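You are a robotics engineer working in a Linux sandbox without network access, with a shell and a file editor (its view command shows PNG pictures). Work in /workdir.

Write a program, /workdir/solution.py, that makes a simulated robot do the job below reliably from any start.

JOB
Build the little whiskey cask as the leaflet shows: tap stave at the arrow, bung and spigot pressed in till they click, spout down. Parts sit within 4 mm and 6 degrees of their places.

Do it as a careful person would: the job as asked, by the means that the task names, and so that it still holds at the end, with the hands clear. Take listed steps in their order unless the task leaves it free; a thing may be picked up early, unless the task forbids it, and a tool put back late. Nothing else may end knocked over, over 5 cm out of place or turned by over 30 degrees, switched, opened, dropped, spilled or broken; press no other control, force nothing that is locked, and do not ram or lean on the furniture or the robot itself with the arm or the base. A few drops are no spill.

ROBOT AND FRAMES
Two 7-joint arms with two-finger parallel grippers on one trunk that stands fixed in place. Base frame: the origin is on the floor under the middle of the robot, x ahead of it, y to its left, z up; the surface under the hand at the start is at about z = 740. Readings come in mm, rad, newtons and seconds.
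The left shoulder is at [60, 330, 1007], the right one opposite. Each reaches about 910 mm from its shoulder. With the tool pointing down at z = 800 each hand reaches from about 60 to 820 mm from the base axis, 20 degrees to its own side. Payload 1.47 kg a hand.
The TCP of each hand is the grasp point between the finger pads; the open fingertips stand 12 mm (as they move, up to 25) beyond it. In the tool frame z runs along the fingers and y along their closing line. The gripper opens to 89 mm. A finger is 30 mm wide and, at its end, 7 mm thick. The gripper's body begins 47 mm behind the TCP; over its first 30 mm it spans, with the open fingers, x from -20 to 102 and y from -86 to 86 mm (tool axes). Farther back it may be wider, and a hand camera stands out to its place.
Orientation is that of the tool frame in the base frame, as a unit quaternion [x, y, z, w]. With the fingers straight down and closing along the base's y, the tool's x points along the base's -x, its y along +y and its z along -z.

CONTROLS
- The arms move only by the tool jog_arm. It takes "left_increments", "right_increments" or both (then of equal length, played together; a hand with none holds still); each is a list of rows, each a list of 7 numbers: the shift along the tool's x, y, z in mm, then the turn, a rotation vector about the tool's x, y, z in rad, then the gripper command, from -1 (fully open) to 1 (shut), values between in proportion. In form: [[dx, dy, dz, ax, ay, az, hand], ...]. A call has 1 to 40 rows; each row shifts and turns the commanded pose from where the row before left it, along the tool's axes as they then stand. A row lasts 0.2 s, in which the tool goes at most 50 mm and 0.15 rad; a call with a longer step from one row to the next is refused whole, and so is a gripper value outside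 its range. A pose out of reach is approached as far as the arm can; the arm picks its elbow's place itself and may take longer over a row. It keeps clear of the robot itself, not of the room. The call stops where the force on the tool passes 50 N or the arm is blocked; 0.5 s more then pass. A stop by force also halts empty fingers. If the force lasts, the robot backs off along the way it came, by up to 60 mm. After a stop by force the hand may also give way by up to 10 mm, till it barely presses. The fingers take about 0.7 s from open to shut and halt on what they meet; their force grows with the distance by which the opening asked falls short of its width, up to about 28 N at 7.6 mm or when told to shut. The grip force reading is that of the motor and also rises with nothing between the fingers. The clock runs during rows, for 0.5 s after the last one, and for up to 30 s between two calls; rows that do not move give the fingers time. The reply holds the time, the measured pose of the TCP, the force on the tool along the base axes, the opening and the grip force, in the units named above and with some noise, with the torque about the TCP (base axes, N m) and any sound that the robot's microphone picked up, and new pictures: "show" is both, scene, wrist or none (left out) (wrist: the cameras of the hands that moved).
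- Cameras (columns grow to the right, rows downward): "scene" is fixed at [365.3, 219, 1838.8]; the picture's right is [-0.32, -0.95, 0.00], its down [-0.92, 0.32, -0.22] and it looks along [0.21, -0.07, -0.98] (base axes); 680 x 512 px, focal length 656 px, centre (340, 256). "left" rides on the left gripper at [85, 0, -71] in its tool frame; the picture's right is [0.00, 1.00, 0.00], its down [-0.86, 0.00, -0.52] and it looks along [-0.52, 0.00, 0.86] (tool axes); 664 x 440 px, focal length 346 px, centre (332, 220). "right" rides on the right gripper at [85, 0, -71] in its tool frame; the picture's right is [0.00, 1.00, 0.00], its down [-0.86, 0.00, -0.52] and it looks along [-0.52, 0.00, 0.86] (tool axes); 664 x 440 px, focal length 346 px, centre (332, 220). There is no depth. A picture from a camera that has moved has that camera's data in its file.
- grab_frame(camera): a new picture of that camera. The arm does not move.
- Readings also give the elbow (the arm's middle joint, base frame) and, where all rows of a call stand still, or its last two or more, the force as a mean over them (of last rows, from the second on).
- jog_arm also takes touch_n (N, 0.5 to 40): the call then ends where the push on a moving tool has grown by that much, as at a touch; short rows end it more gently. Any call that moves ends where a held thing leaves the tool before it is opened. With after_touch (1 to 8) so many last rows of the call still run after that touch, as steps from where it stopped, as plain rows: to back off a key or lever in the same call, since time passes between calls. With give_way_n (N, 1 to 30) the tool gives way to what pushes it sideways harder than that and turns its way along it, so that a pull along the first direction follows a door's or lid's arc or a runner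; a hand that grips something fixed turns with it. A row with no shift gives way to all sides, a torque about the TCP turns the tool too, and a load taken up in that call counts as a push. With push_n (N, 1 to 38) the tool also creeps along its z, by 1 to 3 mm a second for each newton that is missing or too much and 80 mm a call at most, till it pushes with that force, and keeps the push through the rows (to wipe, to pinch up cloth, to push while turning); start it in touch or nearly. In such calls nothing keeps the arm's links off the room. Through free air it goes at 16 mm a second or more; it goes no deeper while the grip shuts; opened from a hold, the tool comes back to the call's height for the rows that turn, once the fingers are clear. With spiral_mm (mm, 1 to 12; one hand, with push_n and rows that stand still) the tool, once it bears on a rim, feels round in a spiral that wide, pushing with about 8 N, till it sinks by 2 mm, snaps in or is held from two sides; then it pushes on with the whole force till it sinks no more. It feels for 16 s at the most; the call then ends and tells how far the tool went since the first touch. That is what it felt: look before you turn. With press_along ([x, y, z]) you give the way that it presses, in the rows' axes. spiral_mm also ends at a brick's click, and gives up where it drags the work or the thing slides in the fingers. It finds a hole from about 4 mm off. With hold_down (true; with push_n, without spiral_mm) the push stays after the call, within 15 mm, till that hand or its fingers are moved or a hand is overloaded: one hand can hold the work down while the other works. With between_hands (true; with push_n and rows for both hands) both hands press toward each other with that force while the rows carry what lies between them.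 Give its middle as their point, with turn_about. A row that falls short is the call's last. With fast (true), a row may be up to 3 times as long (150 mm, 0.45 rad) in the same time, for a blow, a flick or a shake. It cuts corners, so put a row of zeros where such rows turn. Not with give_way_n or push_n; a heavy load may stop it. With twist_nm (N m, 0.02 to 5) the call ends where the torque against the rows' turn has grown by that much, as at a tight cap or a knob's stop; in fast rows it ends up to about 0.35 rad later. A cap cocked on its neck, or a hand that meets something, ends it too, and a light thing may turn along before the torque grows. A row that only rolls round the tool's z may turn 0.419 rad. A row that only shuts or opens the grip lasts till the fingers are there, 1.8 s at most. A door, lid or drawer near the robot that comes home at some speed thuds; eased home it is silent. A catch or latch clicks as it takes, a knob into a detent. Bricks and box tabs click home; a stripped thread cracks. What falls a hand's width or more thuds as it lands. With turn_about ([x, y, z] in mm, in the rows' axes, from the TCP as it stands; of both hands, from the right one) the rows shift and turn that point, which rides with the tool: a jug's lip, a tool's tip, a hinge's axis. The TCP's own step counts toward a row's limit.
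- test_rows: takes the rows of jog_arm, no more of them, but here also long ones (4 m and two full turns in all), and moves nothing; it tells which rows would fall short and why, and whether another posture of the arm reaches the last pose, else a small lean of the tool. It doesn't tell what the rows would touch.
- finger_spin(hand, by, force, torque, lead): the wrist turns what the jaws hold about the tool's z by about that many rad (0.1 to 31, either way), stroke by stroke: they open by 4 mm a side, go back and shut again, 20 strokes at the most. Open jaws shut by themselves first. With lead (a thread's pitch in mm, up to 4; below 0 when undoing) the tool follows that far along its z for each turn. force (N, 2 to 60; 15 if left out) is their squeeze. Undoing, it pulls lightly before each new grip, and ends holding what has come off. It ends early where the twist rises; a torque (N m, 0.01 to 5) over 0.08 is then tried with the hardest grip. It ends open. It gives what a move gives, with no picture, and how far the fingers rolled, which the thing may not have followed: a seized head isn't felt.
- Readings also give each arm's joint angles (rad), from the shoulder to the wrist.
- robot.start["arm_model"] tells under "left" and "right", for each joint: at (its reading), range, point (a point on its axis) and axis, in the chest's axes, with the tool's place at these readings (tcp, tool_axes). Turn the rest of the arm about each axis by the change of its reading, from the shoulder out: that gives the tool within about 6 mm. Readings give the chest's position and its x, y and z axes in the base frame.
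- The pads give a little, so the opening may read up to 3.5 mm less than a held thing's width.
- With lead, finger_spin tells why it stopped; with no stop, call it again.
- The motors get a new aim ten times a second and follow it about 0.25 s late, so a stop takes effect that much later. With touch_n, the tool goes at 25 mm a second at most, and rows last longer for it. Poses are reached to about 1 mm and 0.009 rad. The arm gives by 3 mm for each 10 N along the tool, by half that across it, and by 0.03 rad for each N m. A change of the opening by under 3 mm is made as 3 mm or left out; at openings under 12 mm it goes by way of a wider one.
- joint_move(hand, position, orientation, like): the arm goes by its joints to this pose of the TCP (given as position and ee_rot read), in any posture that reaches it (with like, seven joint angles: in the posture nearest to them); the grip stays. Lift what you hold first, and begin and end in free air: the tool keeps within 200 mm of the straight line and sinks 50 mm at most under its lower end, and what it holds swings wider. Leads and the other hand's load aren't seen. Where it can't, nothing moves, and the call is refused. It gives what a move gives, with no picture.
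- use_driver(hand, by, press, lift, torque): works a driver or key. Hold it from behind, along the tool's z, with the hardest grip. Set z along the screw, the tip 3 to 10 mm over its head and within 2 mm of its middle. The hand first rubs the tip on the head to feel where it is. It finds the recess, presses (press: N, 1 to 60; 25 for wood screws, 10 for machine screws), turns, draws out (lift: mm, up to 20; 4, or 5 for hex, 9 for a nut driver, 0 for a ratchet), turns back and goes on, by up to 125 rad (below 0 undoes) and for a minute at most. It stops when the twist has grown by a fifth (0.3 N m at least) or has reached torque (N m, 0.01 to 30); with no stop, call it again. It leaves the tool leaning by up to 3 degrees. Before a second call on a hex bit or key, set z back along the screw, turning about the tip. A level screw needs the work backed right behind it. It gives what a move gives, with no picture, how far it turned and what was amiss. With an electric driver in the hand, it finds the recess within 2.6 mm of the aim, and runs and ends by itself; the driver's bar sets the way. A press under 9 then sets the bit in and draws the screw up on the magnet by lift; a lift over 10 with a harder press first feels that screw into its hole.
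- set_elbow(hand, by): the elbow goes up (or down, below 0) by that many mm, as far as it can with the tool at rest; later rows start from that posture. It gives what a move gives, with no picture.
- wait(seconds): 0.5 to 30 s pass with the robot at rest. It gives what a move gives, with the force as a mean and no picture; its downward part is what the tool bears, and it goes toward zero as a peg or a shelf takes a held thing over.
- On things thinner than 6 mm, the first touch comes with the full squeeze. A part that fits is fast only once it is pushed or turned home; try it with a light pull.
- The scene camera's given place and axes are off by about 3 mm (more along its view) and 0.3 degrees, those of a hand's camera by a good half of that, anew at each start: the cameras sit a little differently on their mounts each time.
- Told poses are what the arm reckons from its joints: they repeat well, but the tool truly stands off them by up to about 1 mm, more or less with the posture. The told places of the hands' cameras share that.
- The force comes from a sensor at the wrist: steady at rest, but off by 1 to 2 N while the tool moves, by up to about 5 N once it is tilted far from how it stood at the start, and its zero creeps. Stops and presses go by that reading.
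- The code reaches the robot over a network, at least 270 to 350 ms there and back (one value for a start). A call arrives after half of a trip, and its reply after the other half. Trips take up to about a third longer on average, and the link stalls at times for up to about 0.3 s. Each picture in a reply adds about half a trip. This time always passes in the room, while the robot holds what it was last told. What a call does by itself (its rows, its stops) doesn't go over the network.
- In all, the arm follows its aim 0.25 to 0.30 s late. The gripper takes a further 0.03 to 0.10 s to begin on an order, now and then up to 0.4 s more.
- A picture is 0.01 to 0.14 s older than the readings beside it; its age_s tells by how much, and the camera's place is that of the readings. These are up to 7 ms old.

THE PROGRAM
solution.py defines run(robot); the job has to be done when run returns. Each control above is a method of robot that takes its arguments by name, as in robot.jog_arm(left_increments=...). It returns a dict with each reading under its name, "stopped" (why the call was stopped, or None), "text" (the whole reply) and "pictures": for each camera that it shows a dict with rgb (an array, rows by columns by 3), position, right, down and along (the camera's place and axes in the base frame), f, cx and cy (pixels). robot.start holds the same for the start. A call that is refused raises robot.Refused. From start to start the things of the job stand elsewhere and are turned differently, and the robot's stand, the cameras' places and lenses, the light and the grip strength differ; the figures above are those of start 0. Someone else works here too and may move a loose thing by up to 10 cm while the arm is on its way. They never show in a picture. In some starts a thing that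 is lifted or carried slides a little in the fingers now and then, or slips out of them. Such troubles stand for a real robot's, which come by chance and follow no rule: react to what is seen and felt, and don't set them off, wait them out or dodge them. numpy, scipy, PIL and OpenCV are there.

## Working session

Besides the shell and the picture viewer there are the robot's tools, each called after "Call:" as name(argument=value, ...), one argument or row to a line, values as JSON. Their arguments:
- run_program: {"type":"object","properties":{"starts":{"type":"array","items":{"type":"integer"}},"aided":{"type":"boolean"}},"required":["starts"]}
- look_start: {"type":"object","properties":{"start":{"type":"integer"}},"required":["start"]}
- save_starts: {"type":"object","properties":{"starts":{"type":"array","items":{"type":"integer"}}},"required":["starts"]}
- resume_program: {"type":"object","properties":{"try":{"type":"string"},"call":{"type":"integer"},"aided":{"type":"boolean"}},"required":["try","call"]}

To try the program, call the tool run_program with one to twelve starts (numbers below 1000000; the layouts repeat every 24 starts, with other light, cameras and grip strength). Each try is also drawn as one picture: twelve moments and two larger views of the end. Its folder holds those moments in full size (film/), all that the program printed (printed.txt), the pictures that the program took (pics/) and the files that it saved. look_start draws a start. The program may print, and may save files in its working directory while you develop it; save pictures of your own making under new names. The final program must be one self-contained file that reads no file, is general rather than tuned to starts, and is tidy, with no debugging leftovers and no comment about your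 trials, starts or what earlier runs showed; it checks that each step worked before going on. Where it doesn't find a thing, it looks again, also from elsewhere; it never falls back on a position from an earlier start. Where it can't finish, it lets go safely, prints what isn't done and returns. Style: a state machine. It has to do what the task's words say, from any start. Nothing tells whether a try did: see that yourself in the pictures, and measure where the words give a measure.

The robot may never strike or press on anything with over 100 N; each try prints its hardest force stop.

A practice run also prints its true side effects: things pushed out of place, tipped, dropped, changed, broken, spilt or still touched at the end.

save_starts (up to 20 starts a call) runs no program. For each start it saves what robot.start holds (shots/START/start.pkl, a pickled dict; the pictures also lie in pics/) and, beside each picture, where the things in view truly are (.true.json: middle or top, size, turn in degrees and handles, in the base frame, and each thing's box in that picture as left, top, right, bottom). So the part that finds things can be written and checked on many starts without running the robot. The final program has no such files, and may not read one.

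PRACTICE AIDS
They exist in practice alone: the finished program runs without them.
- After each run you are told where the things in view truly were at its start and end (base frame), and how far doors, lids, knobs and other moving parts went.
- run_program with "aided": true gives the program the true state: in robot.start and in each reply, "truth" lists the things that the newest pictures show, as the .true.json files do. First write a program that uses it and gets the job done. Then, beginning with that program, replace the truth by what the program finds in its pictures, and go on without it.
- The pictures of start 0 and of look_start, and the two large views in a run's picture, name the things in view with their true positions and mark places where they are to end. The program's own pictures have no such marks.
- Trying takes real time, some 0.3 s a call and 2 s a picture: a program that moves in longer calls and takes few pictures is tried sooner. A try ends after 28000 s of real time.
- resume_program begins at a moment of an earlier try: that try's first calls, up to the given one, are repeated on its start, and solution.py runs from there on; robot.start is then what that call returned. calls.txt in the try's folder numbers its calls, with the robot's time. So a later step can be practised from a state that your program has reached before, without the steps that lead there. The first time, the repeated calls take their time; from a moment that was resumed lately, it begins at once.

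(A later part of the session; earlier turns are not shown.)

```bash
cd /workdir; cat src/40_arm.py src/50_move.py
```

```text
# ---------------------------------------------------------------- the arm's geometry

UPPER_ARM, FOREARM, WRIST = np.array([[52.5, 0, 293], [-77.5, 0, 342.5], [-76, 0, 246.8]])
LOWEST = np.array([-3.054, -2.024, -3.054, 0.4, -3.054, -1.658, -3.054])
HIGHEST = np.array([3.054, 2.059, 3.054, 3.159, 3.054, 3.106, 3.054])
HALF_TURN = about(2, np.pi)
CAMERA = pose((85, 0, -71), frame((-0.5175, 0, 0.8557), Y))
WIDE = 89.0


class Chain:
    """Forward and inverse kinematics of one arm, in the joint readings' own signs."""

    def __init__(self, side, reading):
        self.signs = np.array([-1, 1, -1, 1, -1, 1, -1]) if side == "left" else np.ones(7)
        self.shoulder = np.array(reading["chest position"], float) + (60, 330 if side == "left" else -330, 0)

    def links(self, q):
        """The seven joints' frames and the places of elbow, wrist and TCP."""
        q = np.asarray(q) * self.signs
        frames = list(itertools.accumulate((about(2 - k % 2, q[..., k]) for k in range(7)), np.matmul))
        elbow = self.shoulder + frames[2] @ UPPER_ARM
        wrist = elbow + frames[3] @ FOREARM
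        return frames, elbow, wrist, wrist + frames[5] @ WRIST

    def tool(self, q):
        frames, _, _, tcp = self.links(q)
        return pose(tcp, frames[6] @ HALF_TURN)

    def balls(self, q, hand=False):
        """Centres and radii of balls that cover the arm from the elbow to the back of the gripper, or with the hand."""
        frames, elbow, wrist, tcp = self.links(q)
        bend = elbow + frames[3] @ (FOREARM * (1, 0, 0.3))
        flange = tcp - 165 * frames[5][..., 2]
        knuckle = tcp - 255 * frames[5][..., 2]
        centres = [self.shoulder + (elbow - self.shoulder) * 0.7, elbow, (elbow + bend) / 2, knuckle, (knuckle + flange) / 2, flange]
        centres += [bend + (wrist - bend) * k / 4 for k in range(5)] + [tcp - 60 * frames[5][..., 2]] * hand
        return np.stack(centres, axis=-2), np.array([75, 80, 75, 56, 50, 48, 68, 64, 68, 74, 72.0] + [118] * hand)

    def follow(self, q, t):
        """The posture that the least motion from q gives for a nearby tool pose, or None."""
        for _ in range(6):
            frames, elbow, wrist, tcp = self.links(q)
            miss = offset(pose(tcp, frames[6] @ HALF_TURN), t) * (1, 1, 1, 300, 300, 300)
            if norm(miss) < 0.5:
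                return q if self.leeway(q) > 0.06 else None
            axes = np.array([f[:, 2 - k % 2] for k, f in enumerate(frames)]) * self.signs[:, None]
            slope = np.c_[np.cross(axes, tcp - np.array([self.shoulder] * 3 + [elbow, wrist, wrist, tcp])), 300 * axes]
            q = q + slope @ np.linalg.solve(slope.T @ slope + 25 * np.eye(6), miss)
        return None

    def leeway(self, q):
        return np.minimum(q - LOWEST, HIGHEST - q).min(-1)

    def slack(self, t):
        """By how much the arm could reach farther than to the tool poses."""
        way = t[..., :3, 3] - WRIST[2] * t[..., :3, 2] - self.shoulder
        along = np.sum(way * t[..., :3, 2], axis=-1)
        aside = norm(way - along[..., None] * t[..., :3, 2])
        return norm(UPPER_ARM) + norm(FOREARM) - np.hypot(along, aside + WRIST[0])

    def postures(self, t):
        """The postures that put the tool at t, the handiest first, and how awkward each is."""
        roll = np.linspace(-2.95, 2.95, 150)
        hand = t[:3, :3] @ HALF_TURN @ about(2, -roll)
        reach = t[:3, 3] - self.shoulder - hand @ WRIST
        upper, fore = norm(UPPER_ARM), norm(FOREARM)
        cosine = (norm(reach) ** 2 - upper ** 2 - fore ** 2) / (2 * upper * fore)
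        k = np.abs(cosine) < 1
        roll, hand, way, bend = roll[k], hand[k], unit(reach[k]), 0.3998 + np.arccos(cosine[k])
        local = unit(about(1, -bend) @ UPPER_ARM + FOREARM)
        pivot = hand[:, :, 1]
        side = way - pivot * np.sum(way * pivot, axis=1, keepdims=True)
        along = local[:, 2:] / (norm(side)[:, None] + 1e-9)
        found = []
        for branch in (1, -1):
            z = along * unit(side) + branch * np.sqrt(np.clip(1 - along ** 2, 0, 1)) * np.cross(pivot, unit(side))
            x = (way - local[:, 2:] * z) / local[:, :1]
            lower = np.stack([x, np.cross(z, x), z], axis=-1)
            top, end = lower @ about(1, -bend), lower.transpose(0, 2, 1) @ hand
            for s in (1, -1):
                found.append(np.stack([np.arctan2(s * top[:, 1, 2], s * top[:, 0, 2]), s * np.arccos(np.clip(top[:, 2, 2], -1, 1)),
                                       np.arctan2(s * top[:, 2, 1], -s * top[:, 2, 0]), bend, np.arctan2(-end[:, 0, 1], end[:, 1, 1]),
                                       np.arctan2(-end[:, 2, 0], end[:, 2, 2]), roll], axis=1)[np.abs(along[:, 0]) < 1])
        q = np.concatenate(found) * self.signs
        q = q[(self.leeway(q) > 0.12) & (np.abs(q[:, 0]) < 2.0) & (np.abs(q[:, 2]) < 2.0)]
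        cost = self.awkwardness(q)
        order = np.argsort(cost)
        return q[order], cost[order]

    def awkwardness(self, q):
        """Twisted arms, low elbows, joints near their ends and a nearly straight wrist all count."""
        elbow = self.links(q)[1]
        return (0.3 * q[..., 2] ** 2 + 0.3 * q[..., 4] ** 2 + np.clip(1200 - elbow[..., 2], 0, None) / 150
                + 8 * np.clip(0.4 - self.leeway(q), 0, None) + 3 * np.clip(0.45 - np.abs(q[..., 5]), 0, None)
                + 0.1 * np.abs(q[..., 6]))


def fingertip(width):
    """How far the fingertips stand beyond the TCP."""
    return np.sqrt(57 ** 2 - (width / 2 - 8.3) ** 2) - 32


def both_sides(boxes):
    boxes = np.array(boxes, float)
    return np.concatenate([boxes, np.sort(boxes * np.array([1, -1, 1])[:, None], axis=2)]).transpose(0, 2, 1)


def finger_boxes(width, closed=None):
    """Low and high corners of boxes round the fingers, all the way from one opening to a smaller one."""
    closed = width if closed is None else closed
    inner, outer, tip, back = closed / 2, width / 2, fingertip(closed), fingertip(width)
    return both_sides([[(-15.6, 15.6), (inner, outer + 7), (back - 40, tip)],
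                       [(-8, 8), (inner + 2, outer + 13), (back - 45, tip - 9)],
                       [(-12, 12), (inner + 1, outer + 18), (back - 57, tip - 37)]])


def body_boxes(width):
    """The same for the fingers' links, the gripper's body and the camera."""
    tip, span = fingertip(width), 51.5 + 0.39 * width
    links = both_sides([[(-16, 16), (width / 2, (span + width / 2 + 18) / 2), (-90, tip - 52)],
                        [(-16, 16), (width / 2, span), (-95, -27 - 0.33 * width)]])
    return np.concatenate([links, np.array([[(-26, 26), (-51, 51), (-95, -47)], [(-38, 38), (-51, 51), (-155, -85)],
                                            [(-57, -30), (-18, 18), (-119, -79)], [(68, 112), (-17, 17), (-102, -62)],
                                            [(30, 85), (-10, 10), (-130, -80)]]).transpose(0, 2, 1)])


def box_quads(boxes):
    rings = np.array([block(*box.T) for box in boxes])
    ahead = np.roll(rings, -1, axis=2)
    sides = np.stack([rings[:, 0], ahead[:, 0], ahead[:, 1], rings[:, 1]], axis=2)
    return np.concatenate([sides.reshape(-1, 4, 3), rings[:, 1], rings[:, 0, ::-1]])


def box_distance(boxes, t, points, within):
    """The least distance, up to within, of points (3, n) from boxes in the frame t; below 0 inside."""
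    local = t[:3, :3].T @ (points - t[:3, 3:])
    inside = (local > boxes[:, 0].min(0)[:, None] - within) & (local < boxes[:, 1].max(0)[:, None] + within)
    local = local[:, inside[0] & inside[1] & inside[2]]
    out = np.abs(local[:, None] - boxes.mean(1).T[..., None]) - (boxes[:, 1] - boxes[:, 0]).T[..., None] / 2
    most = np.maximum(np.maximum(out[0], out[1]), out[2])
    near = most < within
    return np.min(norm(np.maximum(out[:, near], 0).T) + np.minimum(most[near], 0), initial=within)


class Room:
    """Everything that a hand, its load and its arm have to keep clear of: the bench, things, points and balls."""

    def __init__(self, things, points, balls):
        self.things, self.points, self.balls = things, points, balls
        self.tree = cKDTree(np.concatenate([points] + [thing.dots for thing in things]), balanced_tree=False)
        self.patches = {}

    def fine(self):
        return np.concatenate([self.points] + [thing.skin for thing in self.things]).T.copy()

    def patch(self, point, radius, fine=False):
        """The points (3, n) within the radius of a point, and some more."""
        centre, radius = np.round(point / 40) * 40, np.ceil(radius / 20) * 20 + 35
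        key = (*centre, radius, fine)
        if key not in self.patches:
            if len(self.patches) > 300:
                self.patches.clear()
            self.patches[key] = (self.fine[:, np.square(self.fine - centre[:, None]).sum(0) < radius ** 2] if fine else
                                 self.tree.data[self.tree.query_ball_point(centre, radius)].T.copy())
        return self.patches[key]

    def distance(self, boxes, t, within, fine=False, floor=TABLE):
        middle, half = boxes.mean(1), (boxes[:, 1] - boxes[:, 0]) / 2
        centres, radii = self.balls
        out = np.maximum(0, np.abs(apply(inv(t), centres)[:, None] - middle) - half)
        least = min(within, (norm(out).min(1) - radii).min(), (apply(t, middle)[:, 2] - half @ np.abs(t[2, :3])).min() - floor)
        low, high = boxes[:, 0].min(0), boxes[:, 1].max(0)
        points = self.patch(apply(t, (low + high) / 2), norm(high - low) / 2 + within, fine)
        return min(least, box_distance(boxes, t, points, max(least, 0.0)))

    def fingers(self, t, width, closed=None, within=6.0):
        """The fingers' clearance; they may brush the bench."""
        return self.distance(finger_boxes(width, closed), t, within, fine=True, floor=TABLE - 1.5)

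    def body(self, t, width, within=25.0):
        return self.distance(body_boxes(width), t, within) - 2

    def arm(self, chain, q):
        centres, radii = chain.balls(q)
        least = np.minimum(self.tree.query(centres, distance_upper_bound=130)[0], centres[..., 2] - TABLE)
        least = np.minimum(least, (norm(centres[..., None, :] - self.balls[0]) - self.balls[1]).min(-1))
        return (least - radii).min(-1)

    def load(self, t, held, within=25.0):
        return self.distance(held.kind.box[None], t @ held.pose, within) if held else within

    def sight(self, eye, target):
        """Whether nothing stands in the line of sight, short of the target itself."""
        ray = target + unit(eye - target) * np.arange(35, norm(eye - target), 6)[:, None]
        return (self.tree.query(ray, distance_upper_bound=8)[0].min() > 7
                and (norm(ray[:, None] - self.balls[0]) > self.balls[1]).all())

    def whole(self, chain, q, width, held):
        """The clearance of arm, hand and load in a posture, up to 23 mm."""
        t = chain.tool(q)
        return min(self.arm(chain, q), self.body(t, width), self.load(t, held), self.distance(finger_boxes(width), t, 25.0))

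    def relief(self):
        """How high things stand over the bench, in cells of 2 mm."""
        heights = np.zeros((750, 750), np.float32)
        cells = np.clip(np.round((self.fine[:2] + [[0], [750]]) / 2).astype(int), 0, 749)
        np.maximum.at(heights, tuple(cells), self.fine[2] - TABLE)
        return cv2.morphologyEx(heights, cv2.MORPH_CLOSE, np.ones((5, 5), np.uint8))

    def buried(self, points):
        """How far the points lie under the tops of the things there."""
        cells = np.clip(np.round((points[..., :2] + (0, 750)) / 2).astype(int), 0, 749)
        return self.relief[cells[..., 0], cells[..., 1]] + TABLE - points[..., 2]


def line(a, b, stride=45.0, swing=0.14):
    """Poses in even steps on the straight way from a to b, without a."""
    step = offset(a, b)
    count = int(np.ceil(max(norm(step[:3]) / stride, norm(step[3:]) / swing, 1e-6)))
    return [nudged(a, step * k / count) for k in range(1, count + 1)]


def backed(t, by):
    """The tool drawn back along its own axis."""
    return t @ pose(-by * Z)


# ---------------------------------------------------------------- moving an arm

class Trouble(Exception):
    """A step didn't work out; the job goes on by looking again."""


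class Arm:
    """One arm: its readings, its camera, what it holds, and its moves."""

    def __init__(self, robot, side, reading):
        self.robot, self.side, self.reading = robot, side, reading
        self.chain = Chain(side, reading)
        self.camera = inv(self.tool) @ camera_pose(reading["pictures"][side])
        self.mount = np.eye(4)  # the camera's true pose in its told frame
        self.post = None  # the same, trued up on the stand, for as long as the arm stays still to watch
        self.aim, self.landings = self.tool, 2  # the commanded pose, and how many free moves bear it out
        self.trail = []  # the poses that lead back into free air
        self.opening = WIDE
        self.held = None  # a Thing with its pose in the tool's frame
        self.held_width = 0.0
        self.clicked = False
        self.failures = []  # tool poses at which taking hold went wrong
        self.other = None

    @property
    def tool(self):
        return pose(self.reading[self.side + "_position"], Rotation.from_quat(self.reading[self.side + "_ee_rot"]).as_matrix())

    @property
    def q(self):
        return np.array(self.reading[self.side + "_joint angles"], float)

    @property
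    def width(self):
        return float(np.clip(self.reading[self.side + "_width"], 0, WIDE))

    @property
    def force(self):
        return np.array(self.reading[self.side + "_force"], float)

    @property
    def holds(self):
        return self.held is not None and self.width > 0.45 * self.held_width - 1

    @property
    def load(self):
        """What it holds, in the base frame."""
        return Thing(self.held.kind, self.tool @ self.held.pose, self.held.score)

    def boxes(self):
        return np.concatenate([finger_boxes(self.width), body_boxes(self.width)])

    def shuns(self, t):
        """What it costs to try again much as before."""
        return 3.0 * sum(np.dot(apart(t, failed), (1, 60)) < 25 for failed in self.failures)

    def crowded(self, postures):
        """Whether the other arm is in the way of the postures."""
        (mine, radii), (theirs, more) = self.chain.balls(np.array(postures), True), self.other.chain.balls(self.other.q, True)
        return (norm(mine[..., None, :] - theirs) - radii[:, None] - more).min() < 15

    def call(self, control, **arguments):
        try:
            reply = getattr(self.robot, control)(**arguments)
        except self.robot.Refused as refusal:
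            raise Trouble(f"{control} was refused: {refusal}")
        self.reading.update({name: value for name, value in reply.items() if name != "pictures"})
        self.clicked |= any(sound in str(reply.get("heard")) for sound in ("click", "snap"))
        self.post = None
        return reply

    def check_hold(self):
        if self.held is not None and not self.holds:
            raise Trouble(f"the {self.held.kind.name} slipped out of the {self.side} hand")

    def snap(self):
        """A new view from the hand's camera, with both hands and the other arm screened off."""
        picture = self.robot.grab_frame(camera=self.side)["pictures"][self.side]
        tool = camera_pose(picture) @ inv(self.camera)
        self.reading[self.side + "_position"] = tool[:3, 3]
        self.reading[self.side + "_ee_rot"] = Rotation.from_matrix(tool[:3, :3]).as_quat()
        centres, radii = self.other.chain.balls(self.other.q)
        cubes = centres[:, None] + 0.8 * radii[:, None, None] * np.array([[-1], [1]])
        screens = [apply(self.tool, box_quads(self.boxes()[:11])), box_quads(cubes), apply(self.other.tool, box_quads(self.other.boxes()))]
        return View(picture, self.mount if self.post is None else self.post, screens)

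    def jog(self, poses, **options):
        """Plays the poses as rows; gives the reason of a stop, or None."""
        grip = float(np.clip(1 - 2 * self.opening / WIDE, -1, 1))
        for first in range(0, len(poses), 40):
            some = poses[first:first + 40]
            steps = [inv(a) @ b for a, b in zip([self.aim] + some, some)]
            rows = [[*step[:3, 3].tolist(), *Rotation.from_matrix(step[:3, :3]).as_rotvec().tolist(), grip] for step in steps]
            stopped = self.call("jog_arm", **{self.side + "_increments": rows}, **options)["stopped"]
            # Each move lands a little off at random, so the commanded pose is reckoned and only eased toward the reading.
            self.landings = 0 if stopped or "push_n" in options else self.landings + 1
            self.aim = nudged(some[-1], offset(some[-1], self.tool) * max(0.3, 1 / (self.landings + 1)))
            self.check_hold()
            if stopped:
                return stopped
        return None

    def move(self, goal, stride=40.0, exact=False):
        """Straight to the goal through free air."""
        self.trail.append(self.tool)
        stopped = self.jog(line(self.aim, goal, stride))
        for _ in range(2 * exact):
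            if not stopped and 0.9 < np.dot(apart(self.tool, goal), (1, 100)) < 15:
                stopped = self.jog([goal])
        if stopped or np.dot(apart(self.tool, goal), (1, 100)) > 15:
            self.aim = self.tool
            raise Trouble(f"the {self.side} hand didn't get there: {stopped or 'out of reach'}")

    def feel(self, goal, touch=5.0, stride=3.0):
        """Slowly toward the goal till something pushes back; gives how much of the way is left."""
        start = self.tool
        self.trail.append(start)
        self.jog(line(self.aim, goal, stride, 0.03), touch_n=touch)
        return float((goal - self.tool)[:3, 3] @ unit((goal - start)[:3, 3]))

    def press(self, way, force, poses=None, **options):
        """Plays the poses, or stands still, while pushing along a direction with so many newtons."""
        self.jog(poses or [self.aim] * 4, push_n=force, press_along=(way @ self.aim[:3, :3]).tolist(), **options)

    def shove(self, way, most):
        """Pushes ever harder along a direction, by so many mm at the most; gives whether that brought a click."""
        start, rest = self.tool, self.force
        self.trail.append(start)
        for _ in range(32):
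            if self.jog([shifted(self.aim, 2 * way)]) or self.clicked:
                break
            if (rest - self.force) @ way > 42 or (self.tool - start)[:3, 3] @ way > most:
                break
        for _ in range(8):
            if (rest - self.force) @ way > 3:
                self.jog([shifted(self.aim, -0.4 * ((rest - self.force) @ way) * way)])
        self.aim = self.tool
        return self.clicked

    def grip(self, opening):
        self.opening = float(np.clip(opening, 0, WIDE))
        self.jog([self.aim])

    def retreat(self):
        """Back the way it came, into free air."""
        way, self.trail = [self.aim] + self.trail[::-1], []
        self.jog([t for a, b in zip(way, way[1:]) for t in line(a, b, 12)])

    def glides(self, room, goal):
        """The posture in which a straight move to the goal ends, if that move is clear."""
        q, path = self.q, [self.q]
        for t in line(self.tool, goal, 20, 0.1):
            q = self.chain.follow(q, t)
            if q is None or np.abs(q - path[-1]).max() > 0.25:
                return None
            path.append(q)
        return q if self.clear(room, path) else None

    def clear(self, room, path):
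        """Whether a row of postures keeps its distance, which may be small only near its ends."""
        width = max(self.width, self.opening)
        first, last = (room.whole(self.chain, q, width, self.held) for q in (path[0], path[-1]))
        return all(room.whole(self.chain, path[k], width, self.held) > min(18, first - 1 + 3 * k, last - 1 + 3 * (len(path) - 1 - k))
                   for k in sorted(range(len(path)), key=lambda k: (k % 4, abs(2 * k - len(path)))))

    def sweep(self, a, b):
        """Postures on the joints' straight way from a to b."""
        count = int(np.abs(b - a) @ (700, 700, 450, 550, 300, 380, 130) / 45) + 3
        return np.linspace(a, b, count)

    def raised(self, q, by):
        t = self.chain.tool(q)
        inward = unit((self.chain.shoulder - t[:3, 3]) * (1, 1, 0)) * 0.4 * by * (q[3] < 1.3)
        for step in line(t, shifted(t, by * Z + inward), 25):
            q = self.chain.follow(q, step) if q is not None else None
        return q

    def route(self, room, goal):
        """Postures to pass through on a clear way to the goal posture, or None."""
        start, random = self.q, np.random.default_rng(0)
        ends = [[q for q in (end, self.raised(end, 70), self.raised(end, 150)) if q is not None] for end in (start, goal)]
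        middle = (ends[0][-1] + ends[1][-1]) / 2
        vias = [middle * (1, 1, 0.5, 1, 0.5, 1, 1) - (0, lift, 0, 0, 0, 0, 0) + random.normal(size=7) * spread
                for lift, spread in [(0.25, 0), (0.5, 0), (0.8, 0)] + [(0.4, 0.35)] * 30]
        vias = [q for q in vias if self.chain.leeway(q) > 0.2]
        known = {}

        def passable(a, b):
            key = a.tobytes() + b.tobytes()
            if key not in known:
                known[key] = a is b or self.clear(room, self.sweep(a, b))
            return known[key]

        for via in [None] + vias:
            if via is not None and room.whole(self.chain, via, self.opening, self.held) < 20:
                continue
            for a, b in itertools.product(*ends):
                way = [start, a] + ([] if via is None else [via]) + [b, goal]
                if all(passable(*leg) for leg in zip(way, way[1:])):
                    return [q for before, q in zip(way, way[1:]) if q is not before]
        return None

    def swing(self, goal, halvings=4):
        """By the joints to a posture; in halves where the tool would stray far from the straight line, or finds no way."""
        t, path = self.chain.tool(goal), self.chain.links(np.linspace(self.q, goal, 13))[3]
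        try:
            if norm(path - np.linspace(path[0], path[-1], 13)).max() > 150 or path[:, 2].min() < path[[0, -1], 2].min() - 35:
                raise Trouble(f"the {self.side} hand would swing too wide")
            stopped = self.call("joint_move", hand=self.side, position=t[:3, 3].tolist(),
                                orientation=Rotation.from_matrix(t[:3, :3]).as_quat().tolist(), like=goal.tolist())["stopped"]
        except Trouble:
            if not halvings:
                raise
            self.swing((self.q + goal) / 2, halvings - 1)
            return self.swing(goal, halvings - 1)
        self.aim, self.landings = (self.tool, 0) if stopped else (nudged(t, offset(t, self.tool) / 2), 1)
        self.check_hold()
        if stopped:
            raise Trouble(f"the {self.side} arm was stopped: {stopped}")

    def travel(self, room, goal):
        """To a posture, or one much like it, clear of the room."""
        t, self.trail = self.chain.tool(goal), []
        glide = self.glides(room, t) if apart(self.tool, t)[1] < 1.2 else None
        if glide is not None and np.abs(glide - goal).max() < 0.45:
            self.move(t)
            self.trail = []
            if np.abs(self.q - goal).max() < 0.7:
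                return
        way = self.route(room, goal)
        if way is None:
            self.escape(room)
            way = self.route(room, goal)
        if way is None:
            raise Trouble(f"no clear way for the {self.side} arm")
        for q in way:
            self.swing(q)

    def escape(self, room):
        """The short straight move that wins most distance from what is round the hand."""
        width, back = max(self.width, self.opening), -self.tool[:3, 2]
        inward = unit((self.chain.shoulder - self.tool[:3, 3]) * (1, 1, 0))
        best, most = None, -np.inf
        for way, by in itertools.product((back, Z, unit(Z + inward), inward), (30, 60, 100)):
            path, goal = [self.q], shifted(self.tool, by * way)
            for t in line(self.tool, goal, 10):
                path.append(None if path[-1] is None else self.chain.follow(path[-1], t))
            if path[-1] is not None:
                gaps = [room.whole(self.chain, q, width, self.held) for q in path]
                if min(gaps) > min(gaps[0] - 1.5, 6) and min(gaps) + gaps[-1] + by / 100 > most:
                    best, most = goal, min(gaps) + gaps[-1] + by / 100
        if best is not None:
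            self.move(best, stride=15)
            self.trail = []

    def posture(self, room, t, onward=(), near=0.15):
        """The handiest clear posture for a tool pose from which the onward poses can be reached, and its cost."""
        if self.chain.slack(np.array([t, *onward])).min() < 1:
            return None, np.inf
        postures, costs = self.chain.postures(t)
        if not len(postures):
            return None, np.inf
        costs = costs + near * np.abs(postures - self.q).max(1)
        k = np.argsort(costs)[:60]
        gaps = room.arm(self.chain, postures[k])
        costs = costs[k] + np.clip(30 - gaps, 0, None) / 15 + 1e3 * (gaps < 8)
        for j in np.argsort(costs)[:9:4]:
            q = postures[k[j]] if costs[j] < 1e3 else None
            for a, b in zip([t, *onward], onward):
                for step in line(a, b, 30):
                    q = self.chain.follow(q, step) if q is not None else None
                if q is not None and room.arm(self.chain, q) < 8:
                    q = None
            if q is not None:
                return postures[k[j]], costs[j]
        return None, np.inf

    def viewpoint(self, room, hiders, target, eyes):
        """The handiest clear posture that has the camera look at the target from one of the eyes (place, cost)."""
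        best, least = None, np.inf
        for eye, extra in sorted(eyes, key=lambda option: option[1]):
            if extra < least and hiders.sight(eye, target):
                for roll in np.arange(12) * np.pi / 6:
                    t = pose(eye, frame(target - eye, np.cross(Z, target - eye) + 1e-3 * Y) @ about(2, roll)) @ inv(CAMERA)
                    q, cost = self.posture(room, t, near=0.5)
                    if cost + extra < least and room.whole(self.chain, q, self.opening, self.held) > 15:
                        best, least = q, cost + extra
        return best
```

```bash
cd /workdir; cat src/75_plan.py; cat src/00_head.py
```

```text
# ---------------------------------------------------------------- deciding what to take, how, and where to put it

# How a thing may be set down to be taken anew: its turn about x, and what speaks against that.
# Stood aslant on its rim, a head lies down with its knob up, and a bung on its side.
STANCES = {"stave": [(0, 0), (np.pi / 2, 4), (-np.pi / 2, 4)], "bung": [(np.pi / 2, 2), (-np.pi / 2, 2), (2.0, 4), (-2.0, 4)],
           "hoop": [(0, 3)], "head": [(0, 3), (1.3, 7), (-1.3, 7)]}
SPINS = [turn(2, k * np.pi / 6) for k in range(12)]
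# Where the spigot rests upright with its spout in a hole: in the holder's ring, or at either end of a socket of the rack.
SEATS = {"holder": [pose((0, -28, 29.6)) @ spin @ pose(19.4 * X) for spin in SPINS],
         "rack": [pose((x, y, 29)) @ spin @ pose(30.7 * X) for x, y in SOCKETS for spin in SPINS[3::6]]}


class Planner(Bench):
    """Plans on what is known of the bench, and moves nothing."""

    def __init__(self, robot):
        super().__init__(robot)
        self.spigot_hand = self.left

    @property
    def due(self):
        """The leaflet's first step that is still to do, or None."""
        return next((step for step in range(len(STEPS)) if step not in self.built), None)

    def usual_arm(self, kind):
        return {"hoop": self.right, "head": self.right, "spigot": self.spigot_hand}.get(kind.family, self.left)

    def ways_in(self, step, tool):
        """The ways into a step's place with the tool so on the part: a cost, and the part's poses from free air on."""
        place, family = self.place(step), KINDS[STEPS[step]].family
        if family == "stave":
            # Leaning in on the way down, about its foot, it takes less of the arm's reach.
            low, foot = place @ pose((0, 7, 22)), pose(-62.5 * Z)
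            return [(2 * lean, [low @ pose((0, 55 * lean, 128)) @ foot @ turn(0, lean) @ inv(foot), low, place]) for lean in (0, 0.14, 0.28)]
        if family == "spigot":
            return [(0, [place @ pose(start) for start in ((-45, 0, 25), (-24, 0, 0), (0, 0, 0))])]
        # The fingertips have to stay above the staves, or the head's knob.
        tips = apply(tool, grid((-15.6, 15.6), (-9, 9), [fingertip(10)]))[:, 2].min()
        floor = STAVE_TOPS - PLACES[step][2, 3] if family == "hoop" else 0
        end = shifted(place, max(0, floor + 1.5 - tips) * Z)
        return [(0, [shifted(end @ spin, 35 * Z), end @ spin]) for spin in SPINS]

    def free_spots(self, arm, thing):
        """Places on the bench near the arm that will need the thing, with their cost and the room round them."""
        points = thinned(np.concatenate([self.strays] + [other.dots for other in self.things if other is not thing]), 7)
        usual = self.usual_arm(thing.kind)
        home = np.array([410, np.sign(usual.chain.shoulder[1]) * (270 if arm is usual else 90)])
        places = grid(np.arange(340, 620, 20), np.arange(-380, 540, 20))
        gaps = np.minimum(cKDTree(points[:, :2]).query(places)[0], norm(places - self.stand[:2, 3]) - 90)
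        tall = points[points[:, 2] > TABLE + 55, :2]
        wide = np.minimum(gaps, cKDTree(tall).query(places)[0] - 45) if len(tall) else gaps
        costs = norm(places - home) / 200 + 25 / np.clip(wide, 1, 90) + 1e3 * (wide < 36)
        spots = []
        for k in np.argsort(costs):
            if costs[k] < 3 and len(spots) < 6 and all(norm(places[k] - place) > 55 for place, _, _ in spots):
                spots.append((places[k], costs[k], gaps[k]))
        return spots

    def seats(self, spigot):
        """Some free seats from which the spigot can be taken to its place."""
        arm, seats = self.usual_arm(spigot.kind), []
        every = [base.pose @ seat for name, base in self.fixed.items() for seat in SEATS.get(name, [])]
        for seat in sorted(every, key=lambda t: -min(arm.chain.slack(t @ turn(0, np.pi)), 120) - norm((t - self.stand)[:2, 3]) / 3):
            free = all(norm(other.dots - seat[:3, 3]).min() > 45 for other in self.loose if other is not spigot)
            if free and len(seats) < 5 and sum(apart(seat, other)[1] < 0.7 for other in seats) < 2:
                seats += [seat] * bool(self.grasp_for(arm, Thing(spigot.kind, seat), self.room(arm, [spigot], alone=True), True, [], 7))
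        return seats

    def ways_down(self, arm, thing):
        """The same for setting a thing down where it can be taken anew."""
        if thing.kind.family == "spigot":
            return [(2, [shifted(seat, 45 * Z), seat]) for seat in self.seats(thing)]
        ways = []
        for (place, cost, gap), (angle, extra) in itertools.product(self.free_spots(arm, thing), STANCES[thing.kind.family]):
            corners = apply(turn(0, angle), thing.kind.shape.corners)
            if gap > norm(corners[:, :2]).max() + 10 and not (angle and thing.laid):
                goals = [pose(np.r_[place, TABLE - corners[:, 2].min()]) @ spin @ turn(0, angle) for spin in SPINS]
                ways += [(cost + extra, [shifted(goal, 45 * Z), goal]) for goal in goals]
        return ways

    def best_way(self, arm, room, tool, width, ways):
        """The cheapest of the ways that the arm can go with the tool so on its load: cost, first posture and poses."""
        best = np.inf, None, None
        for extra, poses in sorted(ways, key=lambda way: way[0]):
            tools = [t @ tool for t in poses] + [backed(poses[-1] @ tool, 50)]
            if extra + 0.3 < best[0] and tools[-1][2, 2] < -0.2 and arm.chain.slack(np.array(tools)).min() > 2:
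                gap = min(room.body(t, width + 12, 14) for t in tools)
                if gap > 2 and room.fingers(tools[-2], width + 12, width, 1) > -1.5:
                    q, cost = arm.posture(room, tools[0], tools[1:], near=0.05)
                    best = min(best, (cost + extra + 4 / gap - 0.33, q, poses), key=lambda option: option[0])
        return best

    def at_hand(self, thing):
        """Whether setting the thing down anew could bring nothing."""
        arm = self.usual_arm(thing.kind)
        upright = thing.tilt < 0.06 and abs(thing.skin[:, 2].min() - TABLE) < 3
        return upright and norm((thing.middle - arm.chain.shoulder)[:2]) < 520 and norm((thing.middle - self.stand[:3, 3])[:2]) > 140

    def grasp_for(self, arm, thing, room, due, down, ceiling):
        """The best grasp to put a thing in its place, if it is due, or else to set it down by one of those ways."""
        step, kind = self.due, thing.kind
        aside = -2.0 if kind.family == "stave" and (step - 1) % 8 in self.built and (step + 1) % 8 not in self.built else 0.0

        def finish(grasp):
            tool, cost = squared(kind, grasp.pose), np.inf
            if grasp.final and due:
                cost = self.best_way(arm, room, tool, grasp.width, self.ways_in(step, tool))[0]
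            grasp.final = cost < np.inf
            return cost if grasp.final else self.best_way(arm, room, tool, grasp.width, down)[0]

        return best_grasp(arm, thing, [g for g in grasps_of(kind, aside) if down or g.final and due], room, finish, ceiling)

    def plan_any_grasp(self, arm, thing, due, ceiling=np.inf):
        return self.plan_grasp(arm, thing, due, ceiling)

    def plan_grasp(self, arm, thing, due, ceiling=FAIR):
        down = [] if self.at_hand(thing) else self.ways_down(arm, thing)
        return self.grasp_for(arm, thing, self.room(arm, [thing], alone=True), due, down, ceiling)

    def plan_poke(self, arm, targets):
        """How best to push the shut fingertips on one of the targets (cost, point, direction).

        Gives the posture 30 mm short of it, the tool's pose at it, and the direction; or None.
        """
        room, options = self.room(arm, alone=not arm.other.held), []
        for (extra, point, way), lean, spin, roll in itertools.product(targets, rad([0, 14, 28, 42, 56]), SPINS, SPINS[::3]):
            r = frame(way, Z + 0.01 * X) @ (spin @ turn(1, lean) @ roll)[:3, :3]
            tool = pose(point, r) @ pose(-np.sign((way @ r).round(2)) * (14.6, 6, fingertip(0)))
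            start = shifted(tool, -30 * way)
            if (lean or spin is SPINS[0] or spin is SPINS[1]) and r[2, 2] < -0.3 and arm.chain.slack(start) > 0:
                gap = min(room.body(t, 0) for t in (tool, start))
                if gap > 6 and room.fingers(shifted(tool, -7 * way), 0) > 3:
                    q, cost = arm.posture(room, start, [shifted(tool, 15 * way)], near=0.05)
                    options += [] if q is None else [(cost + extra + 3 * lean + 20 / gap, q, tool, way)]
        for _, q, tool, way in sorted(options, key=lambda option: option[0])[:12]:
            if not arm.other.held or arm.route(room, q) is not None:
                return q, tool, way
        return None

    def plan_hold(self, arm):
        """A poke that holds the cask down by its bung or head, or else stands behind it as a stop."""
        targets = [(0, apply(self.built[BUNG_STEP].pose, 15 * Z), -Z)]
        targets += [(1.5, point, -Z) for point in apply(self.place(HEAD_STEP), ring(40, 14, 8))]
        return self.plan_poke(arm, targets + [(5, apply(self.place(IRON_STEP), (-60.5, 0, 6)), self.stand[:3, 0])])

    def plan_slide(self, arm, thing, due, rival=None):
        """The best slide after which the thing can be taken, unless another thing has one already."""
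        def grasp_after(moved):
            kept, thing.pose = thing.pose, moved.pose
            grasp = self.plan_grasp(arm, thing, due)
            thing.pose = kept
            return grasp

        lying = abs(thing.pose[2, 2]) < 0.4 if thing.kind.family == "stave" else thing.tilt < 0.3
        if not (lying or thing.kind.size < 100) or rival is not None:
            return None
        return best_slide(arm, thing, grasps_of(thing.kind), self.room(arm, [thing], alone=True), grasp_after)

    def hemmed_in(self):
        """The loose things that could no longer be taken once the cask stands."""
        cask = [Thing(KINDS[STEPS[step]], self.place(step)) for step in range(8)]
        return [thing for thing in self.loose if thing.kind.name != "tap stave" and thing.kind.family != "spigot"
                and norm((thing.middle - self.stand[:3, 3])[:2]) < 230
                and not any(best_grasp(arm, thing, grasps_of(thing.kind), self.room(arm, [thing], cask, alone=True), lambda grasp: 0, 9)
                            for arm in (self.usual_arm(thing.kind), self.usual_arm(thing.kind).other))]

    def candidates(self):
        """Rounds of (planner, thing, whether it is due) to try in turn, till one of a round has a plan."""
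        wanted, staves = self.all_of(STEPS[self.due]), self.all_of("stave")
        leaning = [stave for stave in staves if not propped_by(stave, self.fixed.values())
                   and propped_by(stave, [t for t in self.things if t is not stave])]
        leaners = {stave: [other for other in leaning if other is not stave and norm(other.middle - stave.middle) < 130
                           and not propped_by(other, [t for t in self.things if t not in (stave, other)])] for stave in staves}
        free = [thing for thing in wanted if not leaners.get(thing)]
        upon = [other for thing in wanted for other in leaners.get(thing, []) if other not in wanted]
        near = [other for other in self.loose if other not in wanted and any(norm(other.middle - t.middle) < 150 for t in wanted)]
        rounds = [(self.plan_grasp, self.hemmed_in() if not self.built else []), (self.plan_grasp, free), (self.plan_grasp, upon),
                  (self.plan_grasp, [thing for thing in wanted if thing not in free]), (self.plan_slide, wanted),
                  (self.plan_grasp, near), (self.plan_any_grasp, wanted), (self.plan_slide, near), (self.plan_any_grasp, near)]
        return [[(planner, thing, thing in wanted) for thing in things] for planner, things in rounds]

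    def next_move(self):
        """The arm, the thing, its planner and the plan for what comes next; or None."""
        for options in self.candidates():
            for usual in (True, False):
                best = None
                for planner, thing, due in sorted(options, key=lambda option: option[1].tilt):
                    arm = self.usual_arm(thing.kind) if usual else self.usual_arm(thing.kind).other
                    plan = functools.partial(planner, arm, thing, due)
                    action = plan(best[3].cost) if best else plan()
                    best = (arm, thing, plan, action) if action else best
                if best:
                    return best
        return None


"""Builds the little whiskey cask: staves, hoops, head, bung and spigot, in the leaflet's order.

Lengths are in mm, angles in rad, poses are 4 x 4 matrices in the robot's base frame.
"""
import functools
import heapq
import itertools

import cv2
import numpy as np
from scipy import ndimage
from scipy.linalg import block_diag
from scipy.spatial import cKDTree
from scipy.spatial.transform import Rotation

TABLE = 740.0
X, Y, Z = np.eye(3)
SAME = np.eye(4)


# ---------------------------------------------------------------- geometry

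def unit(v):
    v = np.asarray(v, float)
    return v / (np.linalg.norm(v, axis=-1, keepdims=True) + 1e-12)


def norm(v):
    return np.linalg.norm(v, axis=-1)


def rad(degrees):
    return np.radians(degrees)


def about(axis, angle):
    """Rotation matrices about the x (0), y (1) or z (2) axis."""
    angle = np.asarray(angle, float)
    m = np.zeros(angle.shape + (3, 3))
    i, j = (axis + 1) % 3, (axis + 2) % 3
    m[..., axis, axis] = 1
    m[..., i, i] = m[..., j, j] = np.cos(angle)
    m[..., j, i] = np.sin(angle)
    m[..., i, j] = -np.sin(angle)
    return m


def pose(p=(0, 0, 0), r=None):
    t = np.eye(4)
    t[:3, 3] = p
    if r is not None:
        t[:3, :3] = r
    return t


def turn(axis, angle):
    return pose(r=about(axis, angle))


def frame(z, x):
    """The rotation with this z axis, and its x axis as near to x as can be."""
    z = unit(z)
    x = unit(x - z * np.sum(x * z, axis=-1, keepdims=True))
    return np.stack([x, np.cross(z, x), z], axis=-1)


def inv(t):
    return pose(-t[:3, :3].T @ t[:3, 3], t[:3, :3].T)


def apply(t, points):
    return np.asarray(points, float) @ t[:3, :3].T + t[:3, 3]


def shifted(t, by):
    return pose(t[:3, 3] + by, t[:3, :3])


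def nudged(t, step):
    """The pose shifted by step[:3] and turned about its own origin by step[3:], in base axes."""
    return pose(t[:3, 3] + step[:3], Rotation.from_rotvec(step[3:]).as_matrix() @ t[:3, :3])


def offset(a, b):
    """The step that nudges pose a into pose b."""
    return np.r_[b[:3, 3] - a[:3, 3], Rotation.from_matrix(b[:3, :3] @ a[:3, :3].T).as_rotvec()]


def apart(a, b):
    """Distance and angle between two poses."""
    step = offset(a, b)
    return norm(step[:3]), norm(step[3:])


def heading(angle):
    return np.stack([np.cos(angle), np.sin(angle), np.zeros_like(angle)], axis=-1)


def bearing(v):
    return np.arctan2(v[..., 1], v[..., 0])


def grid(*axes):
    return np.stack(np.meshgrid(*axes, indexing="ij"), axis=-1).reshape(-1, len(axes)).astype(float)
```

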